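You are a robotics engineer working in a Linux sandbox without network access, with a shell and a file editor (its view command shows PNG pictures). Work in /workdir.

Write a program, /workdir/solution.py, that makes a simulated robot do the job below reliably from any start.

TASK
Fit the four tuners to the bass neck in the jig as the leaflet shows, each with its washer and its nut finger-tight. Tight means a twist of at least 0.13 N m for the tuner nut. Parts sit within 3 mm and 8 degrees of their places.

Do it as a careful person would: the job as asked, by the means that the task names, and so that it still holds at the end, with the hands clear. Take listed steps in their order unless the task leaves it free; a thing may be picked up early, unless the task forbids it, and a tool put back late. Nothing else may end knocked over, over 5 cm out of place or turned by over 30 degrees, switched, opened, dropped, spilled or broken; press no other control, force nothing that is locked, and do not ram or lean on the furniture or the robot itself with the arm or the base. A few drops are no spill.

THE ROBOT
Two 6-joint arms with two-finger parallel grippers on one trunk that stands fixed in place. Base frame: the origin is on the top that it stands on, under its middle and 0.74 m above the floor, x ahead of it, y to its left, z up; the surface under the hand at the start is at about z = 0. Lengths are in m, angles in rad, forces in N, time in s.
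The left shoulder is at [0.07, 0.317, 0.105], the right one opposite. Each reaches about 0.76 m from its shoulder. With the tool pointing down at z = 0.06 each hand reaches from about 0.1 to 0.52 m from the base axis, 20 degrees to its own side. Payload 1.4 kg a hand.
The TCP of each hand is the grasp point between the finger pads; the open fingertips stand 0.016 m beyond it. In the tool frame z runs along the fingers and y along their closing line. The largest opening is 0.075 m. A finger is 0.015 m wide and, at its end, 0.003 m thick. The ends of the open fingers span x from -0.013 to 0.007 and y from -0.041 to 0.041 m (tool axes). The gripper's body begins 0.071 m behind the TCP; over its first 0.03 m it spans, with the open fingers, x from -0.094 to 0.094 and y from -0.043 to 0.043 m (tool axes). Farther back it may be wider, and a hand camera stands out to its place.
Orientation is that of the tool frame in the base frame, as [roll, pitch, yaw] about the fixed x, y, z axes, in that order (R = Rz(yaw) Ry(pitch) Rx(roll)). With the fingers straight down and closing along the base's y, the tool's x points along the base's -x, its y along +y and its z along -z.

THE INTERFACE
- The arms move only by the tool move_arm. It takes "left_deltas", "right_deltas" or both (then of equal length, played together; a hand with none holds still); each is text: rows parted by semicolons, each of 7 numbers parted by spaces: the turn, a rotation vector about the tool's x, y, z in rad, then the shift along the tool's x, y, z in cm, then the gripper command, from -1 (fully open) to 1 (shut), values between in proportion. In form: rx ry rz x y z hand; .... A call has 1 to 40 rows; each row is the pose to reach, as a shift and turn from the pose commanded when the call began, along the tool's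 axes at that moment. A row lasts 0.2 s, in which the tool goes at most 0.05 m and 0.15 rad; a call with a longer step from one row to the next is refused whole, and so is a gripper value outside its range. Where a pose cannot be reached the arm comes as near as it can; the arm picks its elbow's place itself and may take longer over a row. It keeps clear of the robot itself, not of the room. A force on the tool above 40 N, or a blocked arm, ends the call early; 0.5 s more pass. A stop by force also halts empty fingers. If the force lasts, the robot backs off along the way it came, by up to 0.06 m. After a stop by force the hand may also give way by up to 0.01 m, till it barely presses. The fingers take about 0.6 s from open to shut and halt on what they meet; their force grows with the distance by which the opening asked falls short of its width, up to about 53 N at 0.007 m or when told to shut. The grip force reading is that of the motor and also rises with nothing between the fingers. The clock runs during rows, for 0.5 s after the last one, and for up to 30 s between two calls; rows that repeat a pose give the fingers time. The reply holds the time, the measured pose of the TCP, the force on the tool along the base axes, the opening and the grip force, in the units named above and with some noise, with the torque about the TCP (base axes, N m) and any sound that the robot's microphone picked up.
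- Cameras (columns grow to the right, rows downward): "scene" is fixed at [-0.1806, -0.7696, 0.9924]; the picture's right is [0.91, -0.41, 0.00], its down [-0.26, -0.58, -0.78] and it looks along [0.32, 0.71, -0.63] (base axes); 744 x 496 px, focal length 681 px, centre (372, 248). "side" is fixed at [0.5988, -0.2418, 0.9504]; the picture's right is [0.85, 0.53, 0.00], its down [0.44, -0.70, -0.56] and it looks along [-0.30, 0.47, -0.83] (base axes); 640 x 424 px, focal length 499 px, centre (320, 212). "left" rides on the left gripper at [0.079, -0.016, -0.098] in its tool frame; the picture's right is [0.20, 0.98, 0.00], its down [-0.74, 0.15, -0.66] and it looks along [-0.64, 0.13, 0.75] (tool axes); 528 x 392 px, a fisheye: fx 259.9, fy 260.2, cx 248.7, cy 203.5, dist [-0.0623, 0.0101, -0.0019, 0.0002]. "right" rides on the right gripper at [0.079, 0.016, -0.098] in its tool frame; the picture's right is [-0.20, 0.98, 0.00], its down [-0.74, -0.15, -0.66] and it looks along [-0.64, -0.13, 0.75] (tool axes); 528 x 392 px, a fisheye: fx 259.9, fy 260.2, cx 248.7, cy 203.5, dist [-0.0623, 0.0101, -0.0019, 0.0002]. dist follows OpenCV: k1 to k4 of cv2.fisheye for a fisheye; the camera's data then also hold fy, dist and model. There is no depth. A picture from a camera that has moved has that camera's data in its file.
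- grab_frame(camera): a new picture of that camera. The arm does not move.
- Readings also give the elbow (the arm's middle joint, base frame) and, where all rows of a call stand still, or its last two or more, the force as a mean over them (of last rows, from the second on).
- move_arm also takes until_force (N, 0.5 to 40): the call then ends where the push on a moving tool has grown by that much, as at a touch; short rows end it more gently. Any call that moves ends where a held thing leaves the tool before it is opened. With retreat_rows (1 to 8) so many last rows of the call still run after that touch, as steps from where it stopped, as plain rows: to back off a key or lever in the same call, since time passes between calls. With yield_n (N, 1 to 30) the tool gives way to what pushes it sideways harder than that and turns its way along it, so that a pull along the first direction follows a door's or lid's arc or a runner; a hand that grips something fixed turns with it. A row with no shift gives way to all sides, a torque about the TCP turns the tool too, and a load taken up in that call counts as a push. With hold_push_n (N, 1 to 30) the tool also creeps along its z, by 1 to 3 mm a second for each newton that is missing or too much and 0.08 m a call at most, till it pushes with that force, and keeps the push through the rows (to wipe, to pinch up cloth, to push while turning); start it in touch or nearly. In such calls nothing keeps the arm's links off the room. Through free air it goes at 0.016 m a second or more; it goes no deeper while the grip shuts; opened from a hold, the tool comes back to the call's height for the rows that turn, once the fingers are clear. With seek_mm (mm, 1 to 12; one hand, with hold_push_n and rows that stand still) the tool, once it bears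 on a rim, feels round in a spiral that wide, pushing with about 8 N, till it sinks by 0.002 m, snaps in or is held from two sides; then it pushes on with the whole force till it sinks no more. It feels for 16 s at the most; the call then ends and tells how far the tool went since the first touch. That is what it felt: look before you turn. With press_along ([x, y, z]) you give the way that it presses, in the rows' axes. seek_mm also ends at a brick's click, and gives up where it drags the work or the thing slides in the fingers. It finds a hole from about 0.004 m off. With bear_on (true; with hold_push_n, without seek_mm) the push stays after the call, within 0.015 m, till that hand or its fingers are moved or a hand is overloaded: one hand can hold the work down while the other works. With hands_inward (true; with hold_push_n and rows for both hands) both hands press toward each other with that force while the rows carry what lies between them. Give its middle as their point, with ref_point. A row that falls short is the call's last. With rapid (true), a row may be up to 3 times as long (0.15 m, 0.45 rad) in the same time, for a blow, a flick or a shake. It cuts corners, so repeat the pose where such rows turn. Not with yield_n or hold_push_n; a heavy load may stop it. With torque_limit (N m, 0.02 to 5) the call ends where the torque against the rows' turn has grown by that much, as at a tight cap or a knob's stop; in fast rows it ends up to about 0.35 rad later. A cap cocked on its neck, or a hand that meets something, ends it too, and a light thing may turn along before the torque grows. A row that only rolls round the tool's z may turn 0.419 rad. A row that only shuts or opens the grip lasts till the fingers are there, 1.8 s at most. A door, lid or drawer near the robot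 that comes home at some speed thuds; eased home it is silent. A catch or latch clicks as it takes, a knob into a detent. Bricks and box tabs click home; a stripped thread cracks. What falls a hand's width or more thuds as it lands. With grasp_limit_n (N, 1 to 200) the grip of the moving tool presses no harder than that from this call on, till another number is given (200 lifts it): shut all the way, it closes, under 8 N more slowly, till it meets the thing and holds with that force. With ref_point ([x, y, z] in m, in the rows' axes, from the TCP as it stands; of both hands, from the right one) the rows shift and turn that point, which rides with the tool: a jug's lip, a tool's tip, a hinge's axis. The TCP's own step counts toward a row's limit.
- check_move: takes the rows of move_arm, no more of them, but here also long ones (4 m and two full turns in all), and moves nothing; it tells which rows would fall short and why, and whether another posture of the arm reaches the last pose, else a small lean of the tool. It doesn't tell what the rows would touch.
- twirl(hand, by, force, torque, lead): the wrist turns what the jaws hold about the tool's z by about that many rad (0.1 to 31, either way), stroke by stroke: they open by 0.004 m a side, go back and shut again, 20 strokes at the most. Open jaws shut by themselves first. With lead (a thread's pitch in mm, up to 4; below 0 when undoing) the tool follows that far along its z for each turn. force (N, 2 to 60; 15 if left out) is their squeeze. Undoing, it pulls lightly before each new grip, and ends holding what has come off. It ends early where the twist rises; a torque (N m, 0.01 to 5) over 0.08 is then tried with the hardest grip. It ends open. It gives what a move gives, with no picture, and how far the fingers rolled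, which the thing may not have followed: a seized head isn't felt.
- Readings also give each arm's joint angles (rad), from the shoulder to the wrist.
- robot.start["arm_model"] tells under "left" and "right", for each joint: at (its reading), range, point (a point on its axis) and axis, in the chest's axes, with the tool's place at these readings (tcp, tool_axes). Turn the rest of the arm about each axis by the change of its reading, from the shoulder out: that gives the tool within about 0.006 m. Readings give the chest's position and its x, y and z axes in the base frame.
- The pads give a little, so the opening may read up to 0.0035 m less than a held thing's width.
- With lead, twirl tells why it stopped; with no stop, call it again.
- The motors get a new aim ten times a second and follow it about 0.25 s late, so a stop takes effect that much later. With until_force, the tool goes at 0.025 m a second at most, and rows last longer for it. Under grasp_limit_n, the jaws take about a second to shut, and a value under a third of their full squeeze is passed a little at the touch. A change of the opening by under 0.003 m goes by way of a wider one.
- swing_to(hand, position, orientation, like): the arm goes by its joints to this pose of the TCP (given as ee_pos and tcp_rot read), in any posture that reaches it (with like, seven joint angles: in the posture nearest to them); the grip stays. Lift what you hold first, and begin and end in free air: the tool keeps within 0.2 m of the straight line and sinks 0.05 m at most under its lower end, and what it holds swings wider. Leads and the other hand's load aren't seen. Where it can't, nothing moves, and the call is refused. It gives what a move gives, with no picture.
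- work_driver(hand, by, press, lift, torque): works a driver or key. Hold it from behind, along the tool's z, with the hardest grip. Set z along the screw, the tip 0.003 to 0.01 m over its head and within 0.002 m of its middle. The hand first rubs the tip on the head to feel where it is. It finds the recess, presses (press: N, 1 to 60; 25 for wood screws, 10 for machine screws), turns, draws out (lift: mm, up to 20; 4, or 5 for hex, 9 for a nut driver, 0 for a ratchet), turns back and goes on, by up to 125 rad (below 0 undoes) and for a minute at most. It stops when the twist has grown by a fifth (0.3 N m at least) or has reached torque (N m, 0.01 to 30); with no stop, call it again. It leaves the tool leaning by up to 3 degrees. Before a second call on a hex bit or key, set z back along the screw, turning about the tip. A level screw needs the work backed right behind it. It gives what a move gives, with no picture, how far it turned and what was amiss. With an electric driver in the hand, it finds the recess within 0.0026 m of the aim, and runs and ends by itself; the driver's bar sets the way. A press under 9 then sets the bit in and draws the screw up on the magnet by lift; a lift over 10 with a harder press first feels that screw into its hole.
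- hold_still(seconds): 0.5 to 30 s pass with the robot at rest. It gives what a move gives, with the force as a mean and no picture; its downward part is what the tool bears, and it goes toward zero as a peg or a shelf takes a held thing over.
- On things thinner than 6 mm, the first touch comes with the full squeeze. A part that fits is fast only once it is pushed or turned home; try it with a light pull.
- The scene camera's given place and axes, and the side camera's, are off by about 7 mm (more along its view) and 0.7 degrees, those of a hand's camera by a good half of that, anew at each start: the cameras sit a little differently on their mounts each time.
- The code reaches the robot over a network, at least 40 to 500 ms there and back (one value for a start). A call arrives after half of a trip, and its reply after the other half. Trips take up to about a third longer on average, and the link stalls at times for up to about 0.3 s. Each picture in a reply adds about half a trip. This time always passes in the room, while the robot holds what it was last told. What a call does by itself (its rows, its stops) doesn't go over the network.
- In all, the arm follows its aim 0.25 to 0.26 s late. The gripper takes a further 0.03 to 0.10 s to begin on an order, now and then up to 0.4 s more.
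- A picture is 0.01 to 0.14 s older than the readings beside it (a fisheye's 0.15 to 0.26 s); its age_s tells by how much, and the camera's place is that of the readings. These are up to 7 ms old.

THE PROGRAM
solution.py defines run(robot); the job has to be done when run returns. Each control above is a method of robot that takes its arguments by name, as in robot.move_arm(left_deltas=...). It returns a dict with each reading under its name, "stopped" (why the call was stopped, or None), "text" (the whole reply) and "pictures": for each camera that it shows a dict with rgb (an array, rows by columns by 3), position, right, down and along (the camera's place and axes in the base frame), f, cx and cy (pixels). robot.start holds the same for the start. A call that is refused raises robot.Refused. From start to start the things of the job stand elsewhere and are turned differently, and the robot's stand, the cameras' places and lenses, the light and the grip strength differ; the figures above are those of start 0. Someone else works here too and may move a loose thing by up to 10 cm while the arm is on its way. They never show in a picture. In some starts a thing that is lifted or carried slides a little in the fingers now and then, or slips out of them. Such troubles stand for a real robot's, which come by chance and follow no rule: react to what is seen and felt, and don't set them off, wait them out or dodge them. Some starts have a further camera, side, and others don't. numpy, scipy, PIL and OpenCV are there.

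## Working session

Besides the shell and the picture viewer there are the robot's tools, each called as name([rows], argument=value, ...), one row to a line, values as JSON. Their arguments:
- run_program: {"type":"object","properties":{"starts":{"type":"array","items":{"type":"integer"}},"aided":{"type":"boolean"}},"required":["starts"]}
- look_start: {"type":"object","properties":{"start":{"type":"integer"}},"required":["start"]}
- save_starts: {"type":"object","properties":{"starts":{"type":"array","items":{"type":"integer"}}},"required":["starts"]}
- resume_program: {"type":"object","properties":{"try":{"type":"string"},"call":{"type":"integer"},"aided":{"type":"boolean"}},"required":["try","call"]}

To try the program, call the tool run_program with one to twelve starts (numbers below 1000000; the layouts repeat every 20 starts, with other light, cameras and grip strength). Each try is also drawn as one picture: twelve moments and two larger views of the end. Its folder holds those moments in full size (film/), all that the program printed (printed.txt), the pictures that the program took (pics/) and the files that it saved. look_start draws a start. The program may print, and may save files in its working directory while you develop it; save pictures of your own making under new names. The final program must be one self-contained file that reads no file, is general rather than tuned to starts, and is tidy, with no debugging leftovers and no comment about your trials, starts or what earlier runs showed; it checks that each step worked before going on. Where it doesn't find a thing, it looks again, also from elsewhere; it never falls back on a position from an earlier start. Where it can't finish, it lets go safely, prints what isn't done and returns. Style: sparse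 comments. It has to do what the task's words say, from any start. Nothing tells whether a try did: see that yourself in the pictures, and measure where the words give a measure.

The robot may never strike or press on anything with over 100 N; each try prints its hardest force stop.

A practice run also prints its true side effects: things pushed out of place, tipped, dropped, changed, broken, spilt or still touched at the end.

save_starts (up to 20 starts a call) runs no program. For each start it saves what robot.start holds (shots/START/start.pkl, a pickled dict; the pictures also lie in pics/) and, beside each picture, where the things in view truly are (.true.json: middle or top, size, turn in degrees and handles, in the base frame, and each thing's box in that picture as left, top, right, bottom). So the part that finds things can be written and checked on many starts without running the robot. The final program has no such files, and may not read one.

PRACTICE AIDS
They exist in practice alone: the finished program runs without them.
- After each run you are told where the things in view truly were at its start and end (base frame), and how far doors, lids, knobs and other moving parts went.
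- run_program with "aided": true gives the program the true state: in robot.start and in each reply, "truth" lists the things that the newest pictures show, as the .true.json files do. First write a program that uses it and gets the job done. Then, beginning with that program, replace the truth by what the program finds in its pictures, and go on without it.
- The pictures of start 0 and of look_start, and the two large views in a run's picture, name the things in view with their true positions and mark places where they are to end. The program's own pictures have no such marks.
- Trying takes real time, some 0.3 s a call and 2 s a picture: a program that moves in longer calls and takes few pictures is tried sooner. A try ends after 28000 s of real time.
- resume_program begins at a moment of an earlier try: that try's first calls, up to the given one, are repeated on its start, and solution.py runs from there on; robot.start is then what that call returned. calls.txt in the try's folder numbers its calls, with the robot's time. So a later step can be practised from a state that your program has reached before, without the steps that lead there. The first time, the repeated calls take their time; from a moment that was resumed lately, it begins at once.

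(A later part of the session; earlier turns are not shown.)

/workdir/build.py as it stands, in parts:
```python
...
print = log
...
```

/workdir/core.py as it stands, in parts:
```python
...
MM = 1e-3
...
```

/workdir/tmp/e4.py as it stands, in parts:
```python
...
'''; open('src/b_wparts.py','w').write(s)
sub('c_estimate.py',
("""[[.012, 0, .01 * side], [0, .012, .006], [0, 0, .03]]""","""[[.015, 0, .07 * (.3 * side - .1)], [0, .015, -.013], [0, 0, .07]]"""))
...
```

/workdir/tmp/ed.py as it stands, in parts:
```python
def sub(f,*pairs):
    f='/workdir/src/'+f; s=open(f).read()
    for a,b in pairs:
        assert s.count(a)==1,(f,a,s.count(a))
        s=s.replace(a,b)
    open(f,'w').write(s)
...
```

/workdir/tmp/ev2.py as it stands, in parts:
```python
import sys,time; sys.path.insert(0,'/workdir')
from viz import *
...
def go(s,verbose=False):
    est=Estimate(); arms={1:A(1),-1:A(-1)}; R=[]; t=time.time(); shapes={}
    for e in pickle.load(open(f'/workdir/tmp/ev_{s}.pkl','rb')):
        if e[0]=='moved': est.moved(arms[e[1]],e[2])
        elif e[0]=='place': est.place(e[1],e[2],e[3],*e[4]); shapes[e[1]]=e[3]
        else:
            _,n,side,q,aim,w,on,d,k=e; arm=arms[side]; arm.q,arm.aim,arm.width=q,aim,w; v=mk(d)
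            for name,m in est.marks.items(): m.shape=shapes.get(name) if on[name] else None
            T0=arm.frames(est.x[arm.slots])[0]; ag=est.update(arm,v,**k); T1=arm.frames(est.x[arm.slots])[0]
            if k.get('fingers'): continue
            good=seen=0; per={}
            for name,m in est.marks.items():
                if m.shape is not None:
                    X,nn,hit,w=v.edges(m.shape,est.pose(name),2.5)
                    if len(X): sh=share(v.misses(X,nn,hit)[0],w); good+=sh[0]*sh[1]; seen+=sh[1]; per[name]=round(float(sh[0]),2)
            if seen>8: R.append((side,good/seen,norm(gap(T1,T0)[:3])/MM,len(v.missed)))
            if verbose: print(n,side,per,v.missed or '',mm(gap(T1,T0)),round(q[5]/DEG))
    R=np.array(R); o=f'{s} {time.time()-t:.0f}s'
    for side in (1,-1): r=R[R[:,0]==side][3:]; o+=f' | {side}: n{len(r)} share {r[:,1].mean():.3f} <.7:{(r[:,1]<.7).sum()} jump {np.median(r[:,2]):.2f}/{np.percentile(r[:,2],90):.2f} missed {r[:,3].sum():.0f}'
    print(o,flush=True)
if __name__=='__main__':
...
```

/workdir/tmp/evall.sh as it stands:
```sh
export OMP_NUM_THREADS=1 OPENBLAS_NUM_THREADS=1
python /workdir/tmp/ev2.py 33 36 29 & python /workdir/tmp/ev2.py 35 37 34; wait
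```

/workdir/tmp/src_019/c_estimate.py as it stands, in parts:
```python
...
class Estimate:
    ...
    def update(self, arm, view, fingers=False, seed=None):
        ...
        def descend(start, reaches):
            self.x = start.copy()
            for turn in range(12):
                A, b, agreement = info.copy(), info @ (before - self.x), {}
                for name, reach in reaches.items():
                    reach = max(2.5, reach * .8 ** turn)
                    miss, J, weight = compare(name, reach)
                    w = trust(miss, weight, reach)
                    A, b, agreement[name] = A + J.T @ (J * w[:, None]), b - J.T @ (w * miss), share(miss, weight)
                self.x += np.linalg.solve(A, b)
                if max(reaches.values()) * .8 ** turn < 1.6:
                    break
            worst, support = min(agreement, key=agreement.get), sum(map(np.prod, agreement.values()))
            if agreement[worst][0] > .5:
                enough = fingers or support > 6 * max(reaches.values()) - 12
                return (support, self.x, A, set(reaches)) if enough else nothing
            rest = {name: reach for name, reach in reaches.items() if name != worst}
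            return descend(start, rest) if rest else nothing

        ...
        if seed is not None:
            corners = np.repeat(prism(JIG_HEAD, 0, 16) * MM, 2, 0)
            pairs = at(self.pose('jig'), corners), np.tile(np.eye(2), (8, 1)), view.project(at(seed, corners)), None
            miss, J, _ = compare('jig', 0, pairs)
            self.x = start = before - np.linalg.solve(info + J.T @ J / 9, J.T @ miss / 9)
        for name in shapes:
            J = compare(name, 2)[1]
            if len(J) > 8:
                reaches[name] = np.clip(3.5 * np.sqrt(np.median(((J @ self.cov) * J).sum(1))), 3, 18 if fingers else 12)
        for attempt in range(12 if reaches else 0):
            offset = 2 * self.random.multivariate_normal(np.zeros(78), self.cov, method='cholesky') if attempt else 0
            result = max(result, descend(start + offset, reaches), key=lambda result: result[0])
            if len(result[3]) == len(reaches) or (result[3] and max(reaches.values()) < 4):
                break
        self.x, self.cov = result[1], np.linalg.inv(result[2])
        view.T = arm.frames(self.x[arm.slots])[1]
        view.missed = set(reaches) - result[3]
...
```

```bash
cd /workdir; cp src/c_estimate.py tmp/c0.py; for v in "np.percentile(((J @ self.cov) * J).sum(1), 90)), 3," "np.percentile(((J @ self.cov) * J).sum(1), 90)), 6," "np.percentile(((J @ self.cov) * J).sum(1), 50)), 8,"; do cp tmp/c0.py src/c_estimate.py; python - "$v" <<'E'
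import sys; sys.path.insert(0,'/workdir/tmp')
from ed import *
sub('c_estimate.py',("np.median(((J @ self.cov) * J).sum(1))), 3,",sys.argv[1]),("support > 6 * max(reaches.values()) - 12","support > 6 * max(reaches.values()) - 24"))
E
python build.py; echo "$v"; sh tmp/evall.sh | sort; done; python tmp/ev2.py 33 v | grep " -1 " | head -20
```

```text
np.percentile(((J @ self.cov) * J).sum(1), 90)), 3,
29 8s | 1: n28 share 0.957 <.7:0 jump 0.48/1.28 missed 0 | -1: n21 share 0.854 <.7:1 jump 0.30/0.76 missed 1
33 16s | 1: n75 share 0.939 <.7:2 jump 0.34/0.68 missed 3 | -1: n70 share 0.838 <.7:14 jump 0.45/1.58 missed 11
34 8s | 1: n39 share 0.949 <.7:0 jump 0.40/0.92 missed 2 | -1: n15 share 0.888 <.7:1 jump 0.43/0.83 missed 0
35 9s | 1: n41 share 0.918 <.7:1 jump 0.36/0.76 missed 1 | -1: n34 share 0.860 <.7:4 jump 0.34/1.18 missed 6
36 8s | 1: n17 share 0.945 <.7:0 jump 0.49/1.03 missed 0 | -1: n15 share 0.834 <.7:2 jump 0.68/1.08 missed 2
37 8s | 1: n38 share 0.906 <.7:3 jump 0.38/0.85 missed 2 | -1: n23 share 0.907 <.7:1 jump 0.48/0.90 missed 2
np.percentile(((J @ self.cov) * J).sum(1), 90)), 6,
29 11s | 1: n28 share 0.951 <.7:0 jump 0.48/1.37 missed 1 | -1: n21 share 0.861 <.7:1 jump 0.31/0.90 missed 0
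33 46s | 1: n75 share 0.940 <.7:2 jump 0.35/0.69 missed 3 | -1: n70 share 0.865 <.7:9 jump 0.43/1.55 missed 9
34 13s | 1: n39 share 0.946 <.7:0 jump 0.41/0.93 missed 3 | -1: n15 share 0.887 <.7:1 jump 0.44/0.84 missed 0
35 15s | 1: n41 share 0.913 <.7:1 jump 0.37/0.77 missed 1 | -1: n34 share 0.876 <.7:3 jump 0.38/1.24 missed 4
36 10s | 1: n17 share 0.946 <.7:0 jump 0.49/1.03 missed 0 | -1: n15 share 0.831 <.7:2 jump 0.71/1.13 missed 2
37 14s | 1: n38 share 0.907 <.7:3 jump 0.38/0.85 missed 2 | -1: n23 share 0.907 <.7:1 jump 0.49/0.92 missed 2
np.percentile(((J @ self.cov) * J).sum(1), 50)), 8,
29 12s | 1: n28 share 0.900 <.7:2 jump 0.48/1.30 missed 2 | -1: n21 share 0.862 <.7:1 jump 0.31/0.90 missed 0
33 55s | 1: n75 share 0.928 <.7:3 jump 0.31/0.68 missed 6 | -1: n70 share 0.846 <.7:11 jump 0.45/1.56 missed 19
34 13s | 1: n39 share 0.946 <.7:0 jump 0.41/0.94 missed 3 | -1: n15 share 0.886 <.7:1 jump 0.44/0.84 missed 1
35 17s | 1: n41 share 0.851 <.7:4 jump 0.32/0.81 missed 4 | -1: n34 share 0.875 <.7:4 jump 0.37/1.25 missed 4
36 9s | 1: n17 share 0.945 <.7:0 jump 0.50/1.04 missed 0 | -1: n15 share 0.832 <.7:2 jump 0.73/1.13 missed 2
37 15s | 1: n37 share 0.825 <.7:6 jump 0.32/0.85 missed 5 | -1: n23 share 0.905 <.7:1 jump 0.49/0.93 missed 3
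22 -1 {'jig': 0.96, 'neck': 0.93, 'board': 1.0}  [ 1.7  0.8 -8.4  2.3 -3.1 -3.3] 28
24 -1 {'jig': 0.93, 'neck': 0.98, 'board': 0.97}  [-1.5  1.7 -0.5 -0.3  0.3 -0. ] 24
26 -1 {'jig': 0.97, 'neck': 0.33, 'board': 1.0}  [-0.9  2.6 -1.7  0.4  0.1  0.2] 46
28 -1 {'jig': 0.77, 'neck': 0.97, 'board': 1.0}  [ 0.1  1.8  1.  -0.   0.   0.1] 21
30 -1 {'jig': 0.91, 'neck': 0.96, 'board': 1.0}  [ 1.6 -0.4  1.6 -0.3 -0.1 -0.1] 4
32 -1 {'neck': 0.96, 'board': 0.96}  [ 0.1  0.1 -0.  -0.   0.   0. ] 0
35 -1 {'jig': 0.67, 'neck': 0.21, 'board': 0.93} {'neck'} [-0.7  0.5  1.3 -0.1  0.1 -0. ] -46
42 -1 {'jig': 0.81, 'neck': 0.39, 'board': 0.92} {'neck'} [ 0.1 -0.2  0.  -0.1  0.1 -0. ] -39
44 -1 {'jig': 0.96, 'neck': 0.94, 'board': 0.94}  [ 0.1 -1.3  0.6 -0.1 -0.1 -0.2] 4
46 -1 {'jig': 0.97, 'neck': 0.62, 'board': 1.0}  [-0.9  1.   0.2  0.1  0.1  0.1] 47
48 -1 {'jig': 0.79, 'neck': 0.09, 'board': 0.86} {'neck'} [ 0.8 -0.2  0.3 -0.1 -0.1  0.1] -37
50 -1 {'jig': 0.97, 'neck': 0.92, 'board': 1.0}  [ 0.5 -1.2  1.  -0.  -0.1 -0.1] 4
52 -1 {'jig': 0.94, 'neck': 0.58, 'board': 1.0}  [-0.6  0.6  0.   0.  -0.   0.1] 47
54 -1 {'jig': 0.8, 'neck': 0.13, 'board': 0.71} {'neck', 'board'} [0. 0. 0. 0. 0. 0.] -36
56 -1 {'jig': 0.95, 'neck': 0.62, 'board': 1.0}  [ 0.7 -0.2  0.8 -0.  -0.1  0. ] 5
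58 -1 {'jig': 0.94, 'neck': 0.85, 'board': 0.98}  [-0.6  0.6 -0.2  0.   0.1  0.1] 45
60 -1 {'jig': 0.95, 'neck': 0.0, 'board': 0.86}  [-1.5 -0.9  0.2 -0.1  0.1 -0.2] -34
62 -1 {'jig': 0.94, 'board': 1.0}  [ 0.3 -0.1  0.6 -0.  -0.   0. ] 4
64 -1 {'jig': 0.85}  [ 0.   0.1 -0.1  0.   0.   0. ] 43
88 -1 {'jig': 0.92, 'neck': 0.96, 'board': 0.99}  [-0.1  0.1  0.  -0.   0.  -0. ] 22
```

```bash
cd /workdir; cp tmp/c0.py src/c_estimate.py; python build.py; python - <<'E'
s=open('/workdir/tmp/ev2.py').read()
s=s.replace("            T0=arm.frames","            if k.get('fingers') and os.environ.get('NOF'): continue\n            T0=arm.frames").replace("import sys,time;","import sys,time,os;")
s=s.replace("    print(o,flush=True)","""    if os.environ.get('X'):
        for sl in (slice(0,30),slice(30,60)): o+=f'\\n   x {est.x[sl][:24]/MM}\\n   s {np.sqrt(np.diag(est.cov))[sl][:24]/MM}'
    print(o,flush=True)""")
open('/workdir/tmp/ev2.py','w').write(s)
E
X=1 python tmp/ev2.py 33 35 & X=1 NOF=1 python tmp/ev2.py 33 35 > tmp/o.txt; wait; cat tmp/o.txt
```

```text
33 28s | 1: n75 share 0.940 <.7:1 jump 0.35/0.68 missed 3 | -1: n70 share 0.781 <.7:19 jump 0.40/1.40 missed 27
   x [ -4.2   1.4   4.2  -0.5   2.4  -4.5  15.8  -3.1  -2.7   3.3 -17.4  -7.7  -2.4   3.1  -5.3  39.1 -46.4 -16.3   1.5  -1.2  25.3  -0.1  -0.2   0.8]
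   s [ 0.1  0.1  0.2  0.7  0.6  2.   0.2  0.2  0.5  1.   1.1  4.7  4.6  2.6  2.8  1.5  0.8  2.1  4.3 10.3  9.1  0.2  0.2  0.3]
   x [ -0.    4.7  10.   -4.6  -2.6 -15.3   8.   -4.7  -2.    1.5 -25.9  -1.2   0.8  14.1  -3.3   5.7  27.9 -88.4  -6.9  -2.9   0.   -0.7   0.3   1.6]
   s [ 0.1  0.2  0.3  0.6  0.6  3.9  0.2  0.2  0.5  0.7  0.8  4.7  4.6  2.1  2.7  1.4  0.7  3.9  3.7 10.2  8.4  0.2  0.2  0.3]
Still running in the background as job /tmp/bash_jobs.1000/a805097db00e (pid 7494).
```

```bash
cd /workdir; kill -- -$(cat /tmp/bash_jobs.1000/a805097db00e/pid) 2>/dev/null; ps aux --sort=-%cpu | head -5; ls; wc -l src/*; cat tmp/o.txt | tail -30
```

```text
USER       PID %CPU %MEM    VSZ   RSS TTY      STAT START   TIME COMMAND
root        51  2.0  0.0      0     0 ?        S    Dec22  10:12 [kswapd0]
root      7521  0.8  0.0      0     0 ?        I<   01:41   0:02 [kworker/1:2H-kblockd]
root      7526  0.5  0.0      0     0 ?        I    01:45   0:00 [kworker/0:1-virtio_vsock]
Q.pkl
__pycache__
ba.py
ba0.pkl
ba1.pkl
ba2.py
build.py
cam.py
core.py
dev.py
dims.pkl
edges.py
err.py
err2.py
err3.py
fake.py
fing.py
kin.py
mkviews.py
models.py
pics
rp.py
runs
sheet.py
shots
solution.py
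src
start0
t1.py
t2.py
t3.py
tap.py
tmp
v
views.pkl
viz.py
  164 src/a_geo.py
  273 src/b_view.py
  157 src/b_wparts.py
  106 src/c_estimate.py
  182 src/d_arm.py
  218 src/e_bench.py
  306 src/f_hands.py
  434 src/g_job.py
 1840 total
33 22s | 1: n75 share 0.939 <.7:2 jump 0.33/0.82 missed 3 | -1: n70 share 0.903 <.7:3 jump 0.30/1.15 missed 3
   x [ -4.5   1.5  -0.5  -0.2   2.6  -0.9  15.9  -3.1  -6.9   3.3 -18.4  -7.8  -2.4   3.7  -2.6  36.  -46.9 -19.9   1.5  -1.    5.   -0.2  -0.2   0.5]
   s [ 0.1  0.2  0.9  0.7  0.6  4.9  0.2  0.2  1.   1.   1.1  4.7  4.6  2.6  2.9  1.8  0.8  5.   4.3 10.3  9.9  0.2  0.2  0.3]
   x [ -1.9   6.6  11.7  -4.1  -2.    0.2   7.5  -4.9  -1.2   0.2 -28.4  -3.2   1.3  11.8  -2.3   5.7  28.2 -70.6   2.2   0.9  -4.    0.2   0.1   1. ]
   s [ 0.2  0.2  0.7  0.5  0.5  4.9  0.2  0.2  0.8  0.7  0.8  4.7  4.6  2.   2.7  1.4  0.7  4.9  3.4 10.1  8.5  0.2  0.2  0.2]
```

```bash
cd /workdir; cat src/a_geo.py src/b_view.py
```

```text
"""Fits the four tuners to the bass neck in the jig, each with its washer and nut."""
import copy
from collections import Counter
from itertools import product

import cv2
import numpy as np
from scipy.spatial.transform import Rotation

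MM = 1e-3
DEG = np.pi / 180
UP = np.array([0, 0, 1.])


def log(*words): pass  # log
def mark(job, what): pass  # log
def mm(twist): return twist * np.repeat([1000, 57.3], 3)  # log


class Trouble(Exception):
    """A step that did not work out."""


# ---------------------------------------------------------------- geometry

def frame(p=(0, 0, 0), turn=(0, 0, 0)):
    T = np.eye(4)
    T[:3, :3] = cv2.Rodrigues(np.array(turn, float))[0]
    T[:3, 3] = p
    return T


def flat(x, y, z=0., yaw=0.):
    return frame((x, y, z), (0, 0, yaw))


def raised(T, dz):
    return flat(0, 0, dz) @ T


def inv(T):
    return np.linalg.inv(T)


def at(T, points):
    return np.asarray(points, float) @ T[:3, :3].T + T[:3, 3]


def nudged(T, twist):
    """T shifted, and turned about its own origin, along the base axes."""
    N = frame(turn=twist[3:]) @ T
    N[:3, 3] = T[:3, 3] + twist[:3]
    return N


def gap(A, B):
    """The twist that nudges B onto A."""
    R = A[:3, :3] @ B[:3, :3].T
    return np.r_[A[:3, 3] - B[:3, 3], Rotation.from_matrix(R).as_rotvec()]


def yaw_of(T):
    return np.arctan2(T[1, 0], T[0, 0])


def tilt_of(T):
    return np.arccos(min(1., abs(T[2, 2])))


def wrap(a, period=2 * np.pi):
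    return (a + period / 2) % period - period / 2


def norm(v):
    return np.linalg.norm(v, axis=-1)


def apart(A, B):
    return norm(A[:2, 3] - B[:2, 3])


def ring(r, n, z=0., phase=0.):
    a = phase + np.arange(n) * 2 * np.pi / n
    return np.c_[r * np.cos(a), r * np.sin(a), np.full(n, z)]


def box(x0, x1, y0, y1):
    return np.array([(x0, y0), (x1, y0), (x1, y1), (x0, y1)])


def prism(corners, z0, z1):
    return np.array([(x, y, z) for z in (z0, z1) for x, y in corners])


FLIP = np.diag([-1., 1, -1, 1])


def down(p, heading=0., pitch=0.):
    """Tool pose with the fingers down; the hand camera looks along the heading."""
    return flat(*p, heading) @ frame(turn=(0, -pitch, 0)) @ FLIP


# ---------------------------------------------------------------- arm model

UPPER, FORE, WRIST = .264, np.array([.245, 0, .06]), .074
TCP = np.array([.044, 0, .1663])
LOW = np.array([-2.583, -1.536, .45, -1.536, .035, -2.059])
HIGH = np.array([3.019, 2.059, 3.054, 1.536, 3.107, 2.059])


def root(side):
    return np.array([.06, -.3 * side, .105])


def forward(side, q, stretch=(0, 0)):
    a, b = q[1], q[1] + q[2] - np.pi / 2
    T = flat(*root(side), side * q[0]) @ flat(.02, 0)
    T = T @ frame((UPPER + stretch[0]) * np.array([np.sin(a), 0, np.cos(a)]), (0, b, 0))
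    T = T @ frame(FORE + [stretch[1], 0, 0], (0, q[3] - np.pi / 2, 0))
    T = T @ frame((0, 0, -WRIST), (side * (np.pi / 2 - q[4]), 0, 0))
    return T @ flat(0, 0, 0, -side * q[5]) @ FLIP @ frame(TCP)


def backward(side, T):
    w = at(T, -TCP) - root(side)
    yaw = np.arctan2(w[1], w[0])
    M = flat(0, 0, 0, -yaw) @ T @ FLIP
    pitch, lean, roll = np.arctan2(M[0, 2], M[2, 2]), -np.arcsin(M[1, 2]), np.arctan2(M[1, 0], M[1, 1])
    r, z = norm(w[:2]) - .02 + WRIST * np.sin(pitch), w[2] + WRIST * np.cos(pitch)
    fore = norm(FORE)
    bend = np.arccos(np.clip((r * r + z * z - UPPER ** 2 - fore ** 2) / (2 * UPPER * fore), -1, 1))
    q1 = np.arctan2(r, z) - np.arctan2(fore * np.sin(bend), UPPER + fore * np.cos(bend))
    q2 = bend + np.arctan2(FORE[2], FORE[0])
    return np.array([side * yaw, q1, q2, pitch + np.pi - q1 - q2, np.pi / 2 - side * lean, -side * roll])


def room(q):
    """How far the joints are from their nearest stop."""
    return min((q - LOW).min(), (HIGH - q).min())


# What the readings leave out: camera mount, arm base, joint zeros, sag, backlash, link lengths, drift.
MOUNT, BASE, ZERO, SAG, LASH, STRETCH, DRIFT = (slice(a, b) for a, b in zip(
    (0, 6, 12, 18, 21, 22, 24), (6, 12, 18, 21, 22, 24, 30)))
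SPREAD = np.r_[4, 2.5, 4, 5, 5, 5, 4, 4, 3, 14, 14, 10, 5, 8, 5, 50, 50, 60, 10, 12, 12, .6, 2.5, 2.5,
               1, .8, .8, .8, .8, .8] * MM


def true_tool(side, q, strain, error):
    a, b = q[1], q[1] + q[2] - np.pi / 2
    c = b + q[3] - np.pi / 2
    elbow, fore = UPPER * np.sin(a), FORE[0] * np.cos(b) + FORE[2] * np.sin(b)
    wrist = -WRIST * np.sin(c)
    hand = -TCP[2] * np.sin(c) - TCP[0] * np.cos(c) * np.cos(q[5])
    lash = np.array([3.4 * MM + error[LASH][0], 0, 0, 0, .8 * MM, .8 * MM])
    q = q + error[ZERO] + error[DRIFT] - lash * np.tanh(strain / .004) - .04 * strain
    q[1:4] += (.03 + error[SAG]) * [elbow + (fore + wrist) * 2 / 3, fore + wrist, wrist + hand]
    foot = frame(root(side))
    return nudged(foot, error[BASE]) @ inv(foot) @ forward(side, q, error[STRETCH])


def camera_mount(side):
    turn = (-.5152, -.6324, 1.6896) if side > 0 else (-.5998, -.4875, 1.3036)
    return frame((.0786, .0163 * side, -.0978), turn)
# ---------------------------------------------------------------- pictures

TABLE, BRIGHT, DARK, METAL, PALE = range(5)
FINE = .5  # the weight of repeating edges, which count only once the fit is close
ALWAYS, NEAR, FAR, RIM = (-1, 1), (.12, 1), (-1, -.03), (-.09, .09)


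def ramp(x, a, b):
    return np.clip((x - a) / (b - a), 0, 1)


def sample(image, uv):
    flatter = uv.astype(np.float32).reshape(len(uv), -1, 2)
    out = cv2.remap(image, flatter[..., 0], flatter[..., 1], cv2.INTER_LINEAR)
    return out.reshape(uv.shape[:-1] + image.shape[2:])


class View:
    """A picture with its camera; colours are taken relative to the table's green."""

    def __init__(self, picture):
        self.T = frame(picture['position'])
        self.T[:3, :3] = Rotation.from_matrix(np.c_[picture['right'], picture['down'], picture['along']]).as_matrix()
        self.focal = np.array([picture['f'], picture.get('fy', picture['f'])])
        self.centre = np.array([picture['cx'], picture['cy']])
        self.dist = picture.get('dist') if picture.get('model') == 'fisheye' else None
        rgb = cv2.GaussianBlur(picture['rgb'].astype(np.float32), (0, 0), .7)
        log = np.log(rgb + 4)
        green = (log[..., 1] - log[..., 0] > .12) & (log[..., 1] - log[..., 2] > .05) & (rgb[..., 1] > 35)
        log -= np.median(log[green], 0) if green.sum() > 500 else np.log([105, 130, 100])
        self.light, self.red, self.blue = log.mean(2), log[..., 0] - log[..., 1], log[..., 2] - log[..., 1]
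        self.table = ramp(self.red, .2, .08) * ramp(self.light, -1.5, -1.1)
        self.wood = ramp(self.blue, -.02, -.1) * ramp(self.red, .1, .25)
        self.metal = (ramp(self.red, .05, .22) * ramp(self.red, .62, .48) * ramp(self.blue, -.12, .04)
                      * ramp(self.light, -.9, -.5))
        self.brown = self.wood * ramp(self.red, .48, .56) * ramp(self.light, .1, -.1)
        self.pale = self.wood * ramp(self.red, .58, .5) * ramp(self.light, -.5, -.2)
        self.rose = ramp(self.red, .4, .5) * ramp(self.blue, -.14, -.06)
        self.layers = np.dstack([rgb, self.light]), np.dstack([self.red, self.metal, self.pale])
        self.clear = np.ones(self.light.shape, np.uint8)
        if self.dist is not None:
            self.clear = cv2.circle(0 * self.clear, tuple(map(int, self.centre)), int(1.03 * self.focal[0]), 1, -1)

    @property
    def eye(self):
        return self.T[:3, 3]

    def project(self, points):
        X = (points - self.eye) @ self.T[:3, :3]
        if self.dist is None:
            return X[..., :2] / np.maximum(X[..., 2:], 1e-3) * self.focal + self.centre
        r = norm(X[..., :2]) + 1e-12
        t = np.minimum(np.arctan2(r, X[..., 2]), 1.6)
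        scale = t * np.polyval([*self.dist[::-1], 1], t * t) / r
        return X[..., :2] * scale[..., None] * self.focal + self.centre

    def sees(self, points):
        return sample(self.clear, self.project(points)) > 0

    def hide(self, points, margin=2):
        """Marks the outline of a convex solid as being in the way."""
        pairs = (points[:, None] + points[None]).reshape(-1, 3) / 2
        hull = cv2.convexHull(self.project(pairs).round().astype(np.int32))
        cv2.fillConvexPoly(self.clear, hull, 0)
        cv2.polylines(self.clear, [hull], True, 0, 2 * margin + 1)

    def without(self, solids):
        view = copy.copy(self)
        view.clear = self.clear.copy()
        for solid in solids:
            if (self.eye[2] - solid[:, 2]).min() > .01 or ((solid - self.eye) @ self.T[:3, 2]).min() > 0:
                view.hide(solid)
        return view

    def edges(self, shape, T, reach, masked=True):
        """Finds the shape's edges within `reach` pixels: points, normals, pixels (far off if none), weights."""
        X, along, out = at(T, shape[:, :3]), shape[:, 3:6] @ T[:3, :3].T, shape[:, 6:9] @ T[:3, :3].T
        ray = self.eye - X
        facing = (out * ray).sum(1) / norm(ray)
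        uv = self.project(X)
        size = np.array(self.clear.shape[::-1])
        keep = ((facing >= shape[:, 10]) & (facing <= shape[:, 11]) & (norm(ray) < .42) & (ray[:, 2] > .3 * norm(ray))
                & (uv > 4).all(1) & (uv < size - 5).all(1))
        if masked:
            keep &= sample(self.clear, uv) > 0
        if not keep.any():
            return X[:0], uv[:0], uv[:0], facing[:0]
        X, uv, kind = X[keep], uv[keep], shape[keep, 9:10]
        tangent = self.project(X + along[keep] * 1e-4) - uv
        tangent /= norm(tangent)[:, None] + 1e-12
        normal = tangent[:, ::-1] * [1, -1]
        normal *= np.sign(((self.project(X + out[keep] * 1e-4) - uv) * normal).sum(1))[:, None]
        s = np.arange(-reach - 2.5, reach + 2.51, .5)
        line = uv[:, None] + s[:, None] * normal[:, None]
        profile = np.dstack([sum(sample(layer, line + k * tangent[:, None]) for k in (-.8, 0, .8)) / 3
                             for layer in self.layers])
        step, s = profile[:, :-8] - profile[:, 8:], s[4:-4]
        likeness = np.clip(np.choose(kind.astype(int), [step[..., 4] / .25 * (profile[:, 8:, 4] < .12), step[..., 3] / .5,
                                                        -step[..., 3] / .5, step[..., 5] / .7, step[..., 6] / .7]), 0, 1)
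        colour = step[..., :3] / (norm(step[..., :3])[..., None] + 1e-6)
        slope = np.maximum(((profile[:, 3:-5, :3] - profile[:, 5:-3, :3]) * colour).sum(2), 0)
        peak = (slope[:, 1:-1] >= slope[:, :-2]) & (slope[:, 1:-1] > slope[:, 2:])
        merit = peak * (likeness * np.sqrt(slope) * np.exp(-.8 * (s / reach) ** 2))[:, 1:-1]
        i, j = np.arange(len(X)), merit.argmax(1) + 1
        a, b, c = slope[i, j - 1], slope[i, j], slope[i, j + 1]
        hit = uv + (s[j] + np.clip((a - c) / np.minimum(a - 2 * b + c, -1e-6), -1, 1) / 4)[:, None] * normal
        found = (merit.max(1) > 0) & (b > 3) & (likeness[i, j] > .35) & (sample(self.clear, hit) >= masked)
        return X, normal, np.where(found[:, None], hit, uv + 99 * normal), shape[keep, 12] * (.5 + likeness[i, j] / 2)

    def misses(self, X, normal, hit):
        """Pixels by which points miss their edges, and how that changes as the points move."""
        uv = self.project(X + np.r_[np.zeros((1, 3)), np.eye(3) * 1e-5][:, None])
        return ((uv[0] - hit) * normal).sum(1), ((uv[1:] - uv[0]) * normal).sum(2).T * 1e5

    def plan(self, layer, area, z, cell):
        """The layer as seen from above on the level z; rows run along x. Also where it is known."""
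        x, y = np.meshgrid(np.arange(area[0], area[1], cell), np.arange(area[2], area[3], cell), indexing='ij')
        X = np.dstack([x, y, np.full_like(x, z)])
        uv = self.project(X)
        known = (sample(self.clear, uv) > 0) & (self.eye[2] - z > .4 * norm(X - self.eye))
        return sample(layer.astype(np.float32), uv), known


def levers(X, slope, T):
    return np.c_[slope, np.cross(X - T[:3, 3], slope)]


def trust(miss, weight, reach):
    scale = max(.15 * reach, .4)
    return .3 * weight * (abs(miss) < 50) / (scale ** 2 + miss ** 2)


def share(miss, weight):
    """The share of the edge points that agree, and how many there are."""
    return weight @ (abs(miss) < 1) / max(weight.sum(), 1), weight.sum()


def fit(views, shape, T, spread, reaches=(6, 4, 3, 2, 2)):
    """Moves a shape onto its edges. Returns its pose and the share of edge points that agree."""
    start, prior = T, np.diag(1 / np.square(spread))
    for reach in reaches:
        A, b, good, seen = prior.copy(), prior @ gap(start, T), 0, 0
        for view in views:
            X, normal, hit, weight = view.edges(shape, T, reach)
            miss, slope = view.misses(X, normal, hit)
            J, w = levers(X, slope, T), trust(miss, weight, 1.5 * reach)
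            A, b = A + J.T @ (J * w[:, None]), b - J.T @ (w * miss)
            good, seen = good + np.prod(share(miss, weight)), seen + weight.sum()
        T = nudged(T, np.linalg.solve(A, b))
    return T, good / max(seen, 8)


def best(fits):
    return max(fits, key=lambda pair: pair[1])


# ---------------------------------------------------------------- shapes (mm)
# One row an edge point: place, tangent, outward way, kind, the facings that show it, weight.

def edge(a, b, n, kind, facing=ALWAYS, out=None, weight=1., trim=.1):
    a, b = np.array(a, float), np.array(b, float)
    t = (b - a) / norm(b - a)
    s = trim + (1 - 2 * trim) * (np.arange(n) + .5) / n
    rest = np.r_[t, (t[1], -t[0], 0) if out is None else out, kind, facing, weight]
    return np.c_[(a + s[:, None] * (b - a)) * MM, np.tile(rest, (n, 1))]


def outline(corners, z, counts, kind, facing=ALWAYS, **more):
    ends = zip(corners, np.roll(corners, -1, 0), np.broadcast_to(counts, len(corners)))
    return np.vstack([edge([*a, z], [*b, z], n, kind, facing, **more) for a, b, n in ends if n])


def circle(x, y, z, r, n, kind, facing=ALWAYS, weight=1., inward=False):
    out = ring(1, n)
    return np.c_[(r * out + [x, y, z]) * MM, ring(1, n, 0, np.pi / 2), -out if inward else out,
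                 np.tile(np.r_[kind, facing, weight], (n, 1))]


def finger_shape(width):
    w, rows = width / 2 / MM, []
    for s in (-1, 1):
        rows += [edge([6.5, s * (w + 3.25), 13], [6.4, s * (w + 6.1), -3], 10, DARK, out=[0, s, 0], trim=0),
                 edge([6.6, s * (w + 6.8), -10], [6.6, s * (w + 15.05), -30], 10, DARK, out=[0, s, 0], trim=0),
                 edge([-7, s * (w - .25), 13], [-37.5, s * (w + 1.5), -20], 14, DARK, out=[0, -s, 0], trim=0),
                 edge([6.05, s * (w + 1.2), 16], [6.05, s * (w + 1.8), 16], 3, DARK, out=[.7, 0, .7], weight=2)]
    return np.vstack(rows)


def hand_solids(width):
    w = width / 2 / MM
    tip = np.r_[prism(box(-4, 6.5, w, w + 3), 16, 16), prism(box(-26, 6.5, w, w + 6.5), -8, -8)]
    shank = np.r_[tip[8:], prism(box(-68, 7, w, w + 27), -71, -54)]
    return [s * [MM, k * MM, MM] for s in (tip, shank) for k in (-1, 1)] + [prism(box(-94, 25, -60, 60), -90, -71) * MM]


# The jig and the neck share their origin: the middle between the four posts, y toward the heel.
POCKET_FLOOR, HEAD_TOP, WASHER_SEAT = .012, .014, .015
JIG_HEAD, JIG_BAR, CRADLE = box(-48.1, 48.1, -73, 74.1), box(-20.1, 20.1, 74.1, 401), box(-42, 42, 399, 453)
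HEAD = np.array([(-43.6, -60.4), (-37.6, -67.3), (-12.9, -74.2), (38.6, -51.5), (43.8, -42.6), (42.2, 58.4),
                 (24.2, 81.2), (-24.2, 81.2), (-41.9, 52.5)])
BOARD = box(-37.9, 37.9, -80, 80)
HOLES = [(s * 24, v + s * 11) for v in (-29, 29) for s in (1, -1)]
PEGS = [(-19, v) for v in (-60, -20, 20, 60)]


def jig_shape():
    rows = [outline(JIG_HEAD, 16, (14, 22, 0, 22), TABLE, FAR, trim=.04),
            outline(JIG_HEAD, 0, (14, 22, 0, 22), TABLE, NEAR, trim=.04, weight=.3)]
    for s in (-1, 1):
        for z, bar, facing, weight in ((16, 9.2, FAR, 1), (0, 0, NEAR, .3)):
            rows += [edge([s * 24, 74.1, z], [s * 48.1, 74.1, z], 3, TABLE, facing, [0, 1, 0], weight),
                     edge([s * 20.1, 85, bar], [s * 20.1, 381, bar], 40, TABLE, facing, [s, 0, 0], weight, 0)]
        for v in (-29, 29):
            arrow = [(s * 38.2, v - s * 6.5), (s * 47.1, v), (s * 38.2, v + s * 6.5)]
            rows.append(outline(arrow, 16, (4, 4, 5), BRIGHT, trim=.15))
    return np.vstack(rows)


def neck_shape(holes):
    rows = [circle(x, y, 14, 7.5, 12, PALE, inward=True) for x, y in HOLES if holes]
    rows.append(outline(HEAD, 14, (0, 5, 10, 0, 16, 5, 0, 6, 16), PALE, FAR, trim=.12))
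    rows.append(edge([-22, 453.5, 28], [22, 453.5, 28], 6, TABLE, FAR, [0, 1, 0]))
    frets = 101.2 + 534.3 * (1 - 2 ** (-np.arange(20) / 12))
    for s in (-1, 1):
        rows.append(edge([s * 20.2, 101.2, 28], [s * 27.3, 453.5, 28], 45, TABLE, FAR, [s, 0, 0], trim=.02))
        rows += [edge([-20, v + s * 1.5, 28.5], [20, v + s * 1.5, 28.5], 4, BRIGHT, out=[0, s, 0], weight=FINE)
                 for v in frets[1:19]]
    rows += [circle(0, frets[k - 1:k + 1].mean(), 28, 2.75, 8, BRIGHT) for k in (3, 5, 7, 9, 15, 17)]
    return np.vstack(rows)


def board_shape():
    return np.r_[outline(BOARD, 7.7, (10, 20, 10, 20), TABLE, FAR, trim=.04),
                 outline(BOARD, 0, (10, 20, 10, 20), TABLE, NEAR, trim=.04, weight=.3)]


# Colour patches by which the large things are first found: layer, corners, weight.
LOOKS = {
    'jig': [('brown', JIG_HEAD, 1.5), ('brown', box(-18, 18, 75, 400), 1),
            ('table', box(-68, -52, -90, 90), 1), ('table', box(52, 68, -90, 90), 1),
            ('table', box(-50, 50, -93, -77), 2), ('table', box(-45, -24, 80, 390), .5),
            ('table', box(24, 45, 80, 390), .5)],
    'neck': [('pale', [(-15, -68), (15, -68), (42, -45), (42, 58), (20, 95), (-20, 95), (-42, 58), (-42, -45)], 1),
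             ('rose', [(-19, 105), (19, 105), (26, 452), (-26, 452)], 1),
             ('table', box(-65, -48, -80, 70), .7), ('table', box(-30, 30, -92, -74), 1.5),
             ('table', box(-50, -33, 95, 470), .5), ('table', box(-30, 30, 460, 480), 1.5)],
    'board': [('pale', box(-5, 37, -79, 79), 1), ('pale', box(-37, -5, -79, 79), .3),
              ('table', box(-54, -41, -90, 90), 1), ('table', box(41, 54, -90, 90), 1),
              ('table', box(-40, 40, -97, -84), 2), ('table', box(-40, 40, 84, 97), 2)]}
AREA = (.04, .64, -.42, .72)


def search(views, name, z, cell=.004):
    """The best place for a large thing's colour patches, and how well they fit there (1 at best)."""
    maps = {}
    for layer in {patch[0] for patch in LOOKS[name]}:
        plans = [view.plan(getattr(view, layer), AREA, z, cell) for view in views]
        maps[layer] = sum((2 * seen - 1) * known for seen, known in plans) / np.maximum(sum(k for _, k in plans), 1)
    found = []
    for yaw in np.arange(-30, 31, 2) * DEG:
        patches = [(layer, at(flat(0, 0, 0, yaw), prism(corners, 0, 0))[:, 1::-1] * MM / cell, weight)
                   for layer, corners, weight in LOOKS[name]]
        corners = np.vstack([patch[1] for patch in patches])
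        low, high = np.floor(corners.min(0)).astype(int), np.ceil(corners.max(0)).astype(int)
        kernels = {layer: np.zeros((high - low + 1)[::-1], np.float32) for layer in maps}
        for layer, corners, weight in patches:
            cv2.fillConvexPoly(kernels[layer], cv2.convexHull((corners - low).round().astype(np.int32)), weight)
        score = sum(cv2.filter2D(maps[layer].astype(np.float32), -1, kernels[layer], anchor=tuple(map(int, -low)),
                                 borderType=cv2.BORDER_CONSTANT) for layer in maps)
        score /= sum(kernel.sum() for kernel in kernels.values())
        i, j = np.unravel_index(score.argmax(), score.shape)
        found.append((flat(AREA[0] + i * cell, AREA[2] + j * cell, 0, yaw), score[i, j]))
    return best(found)
```

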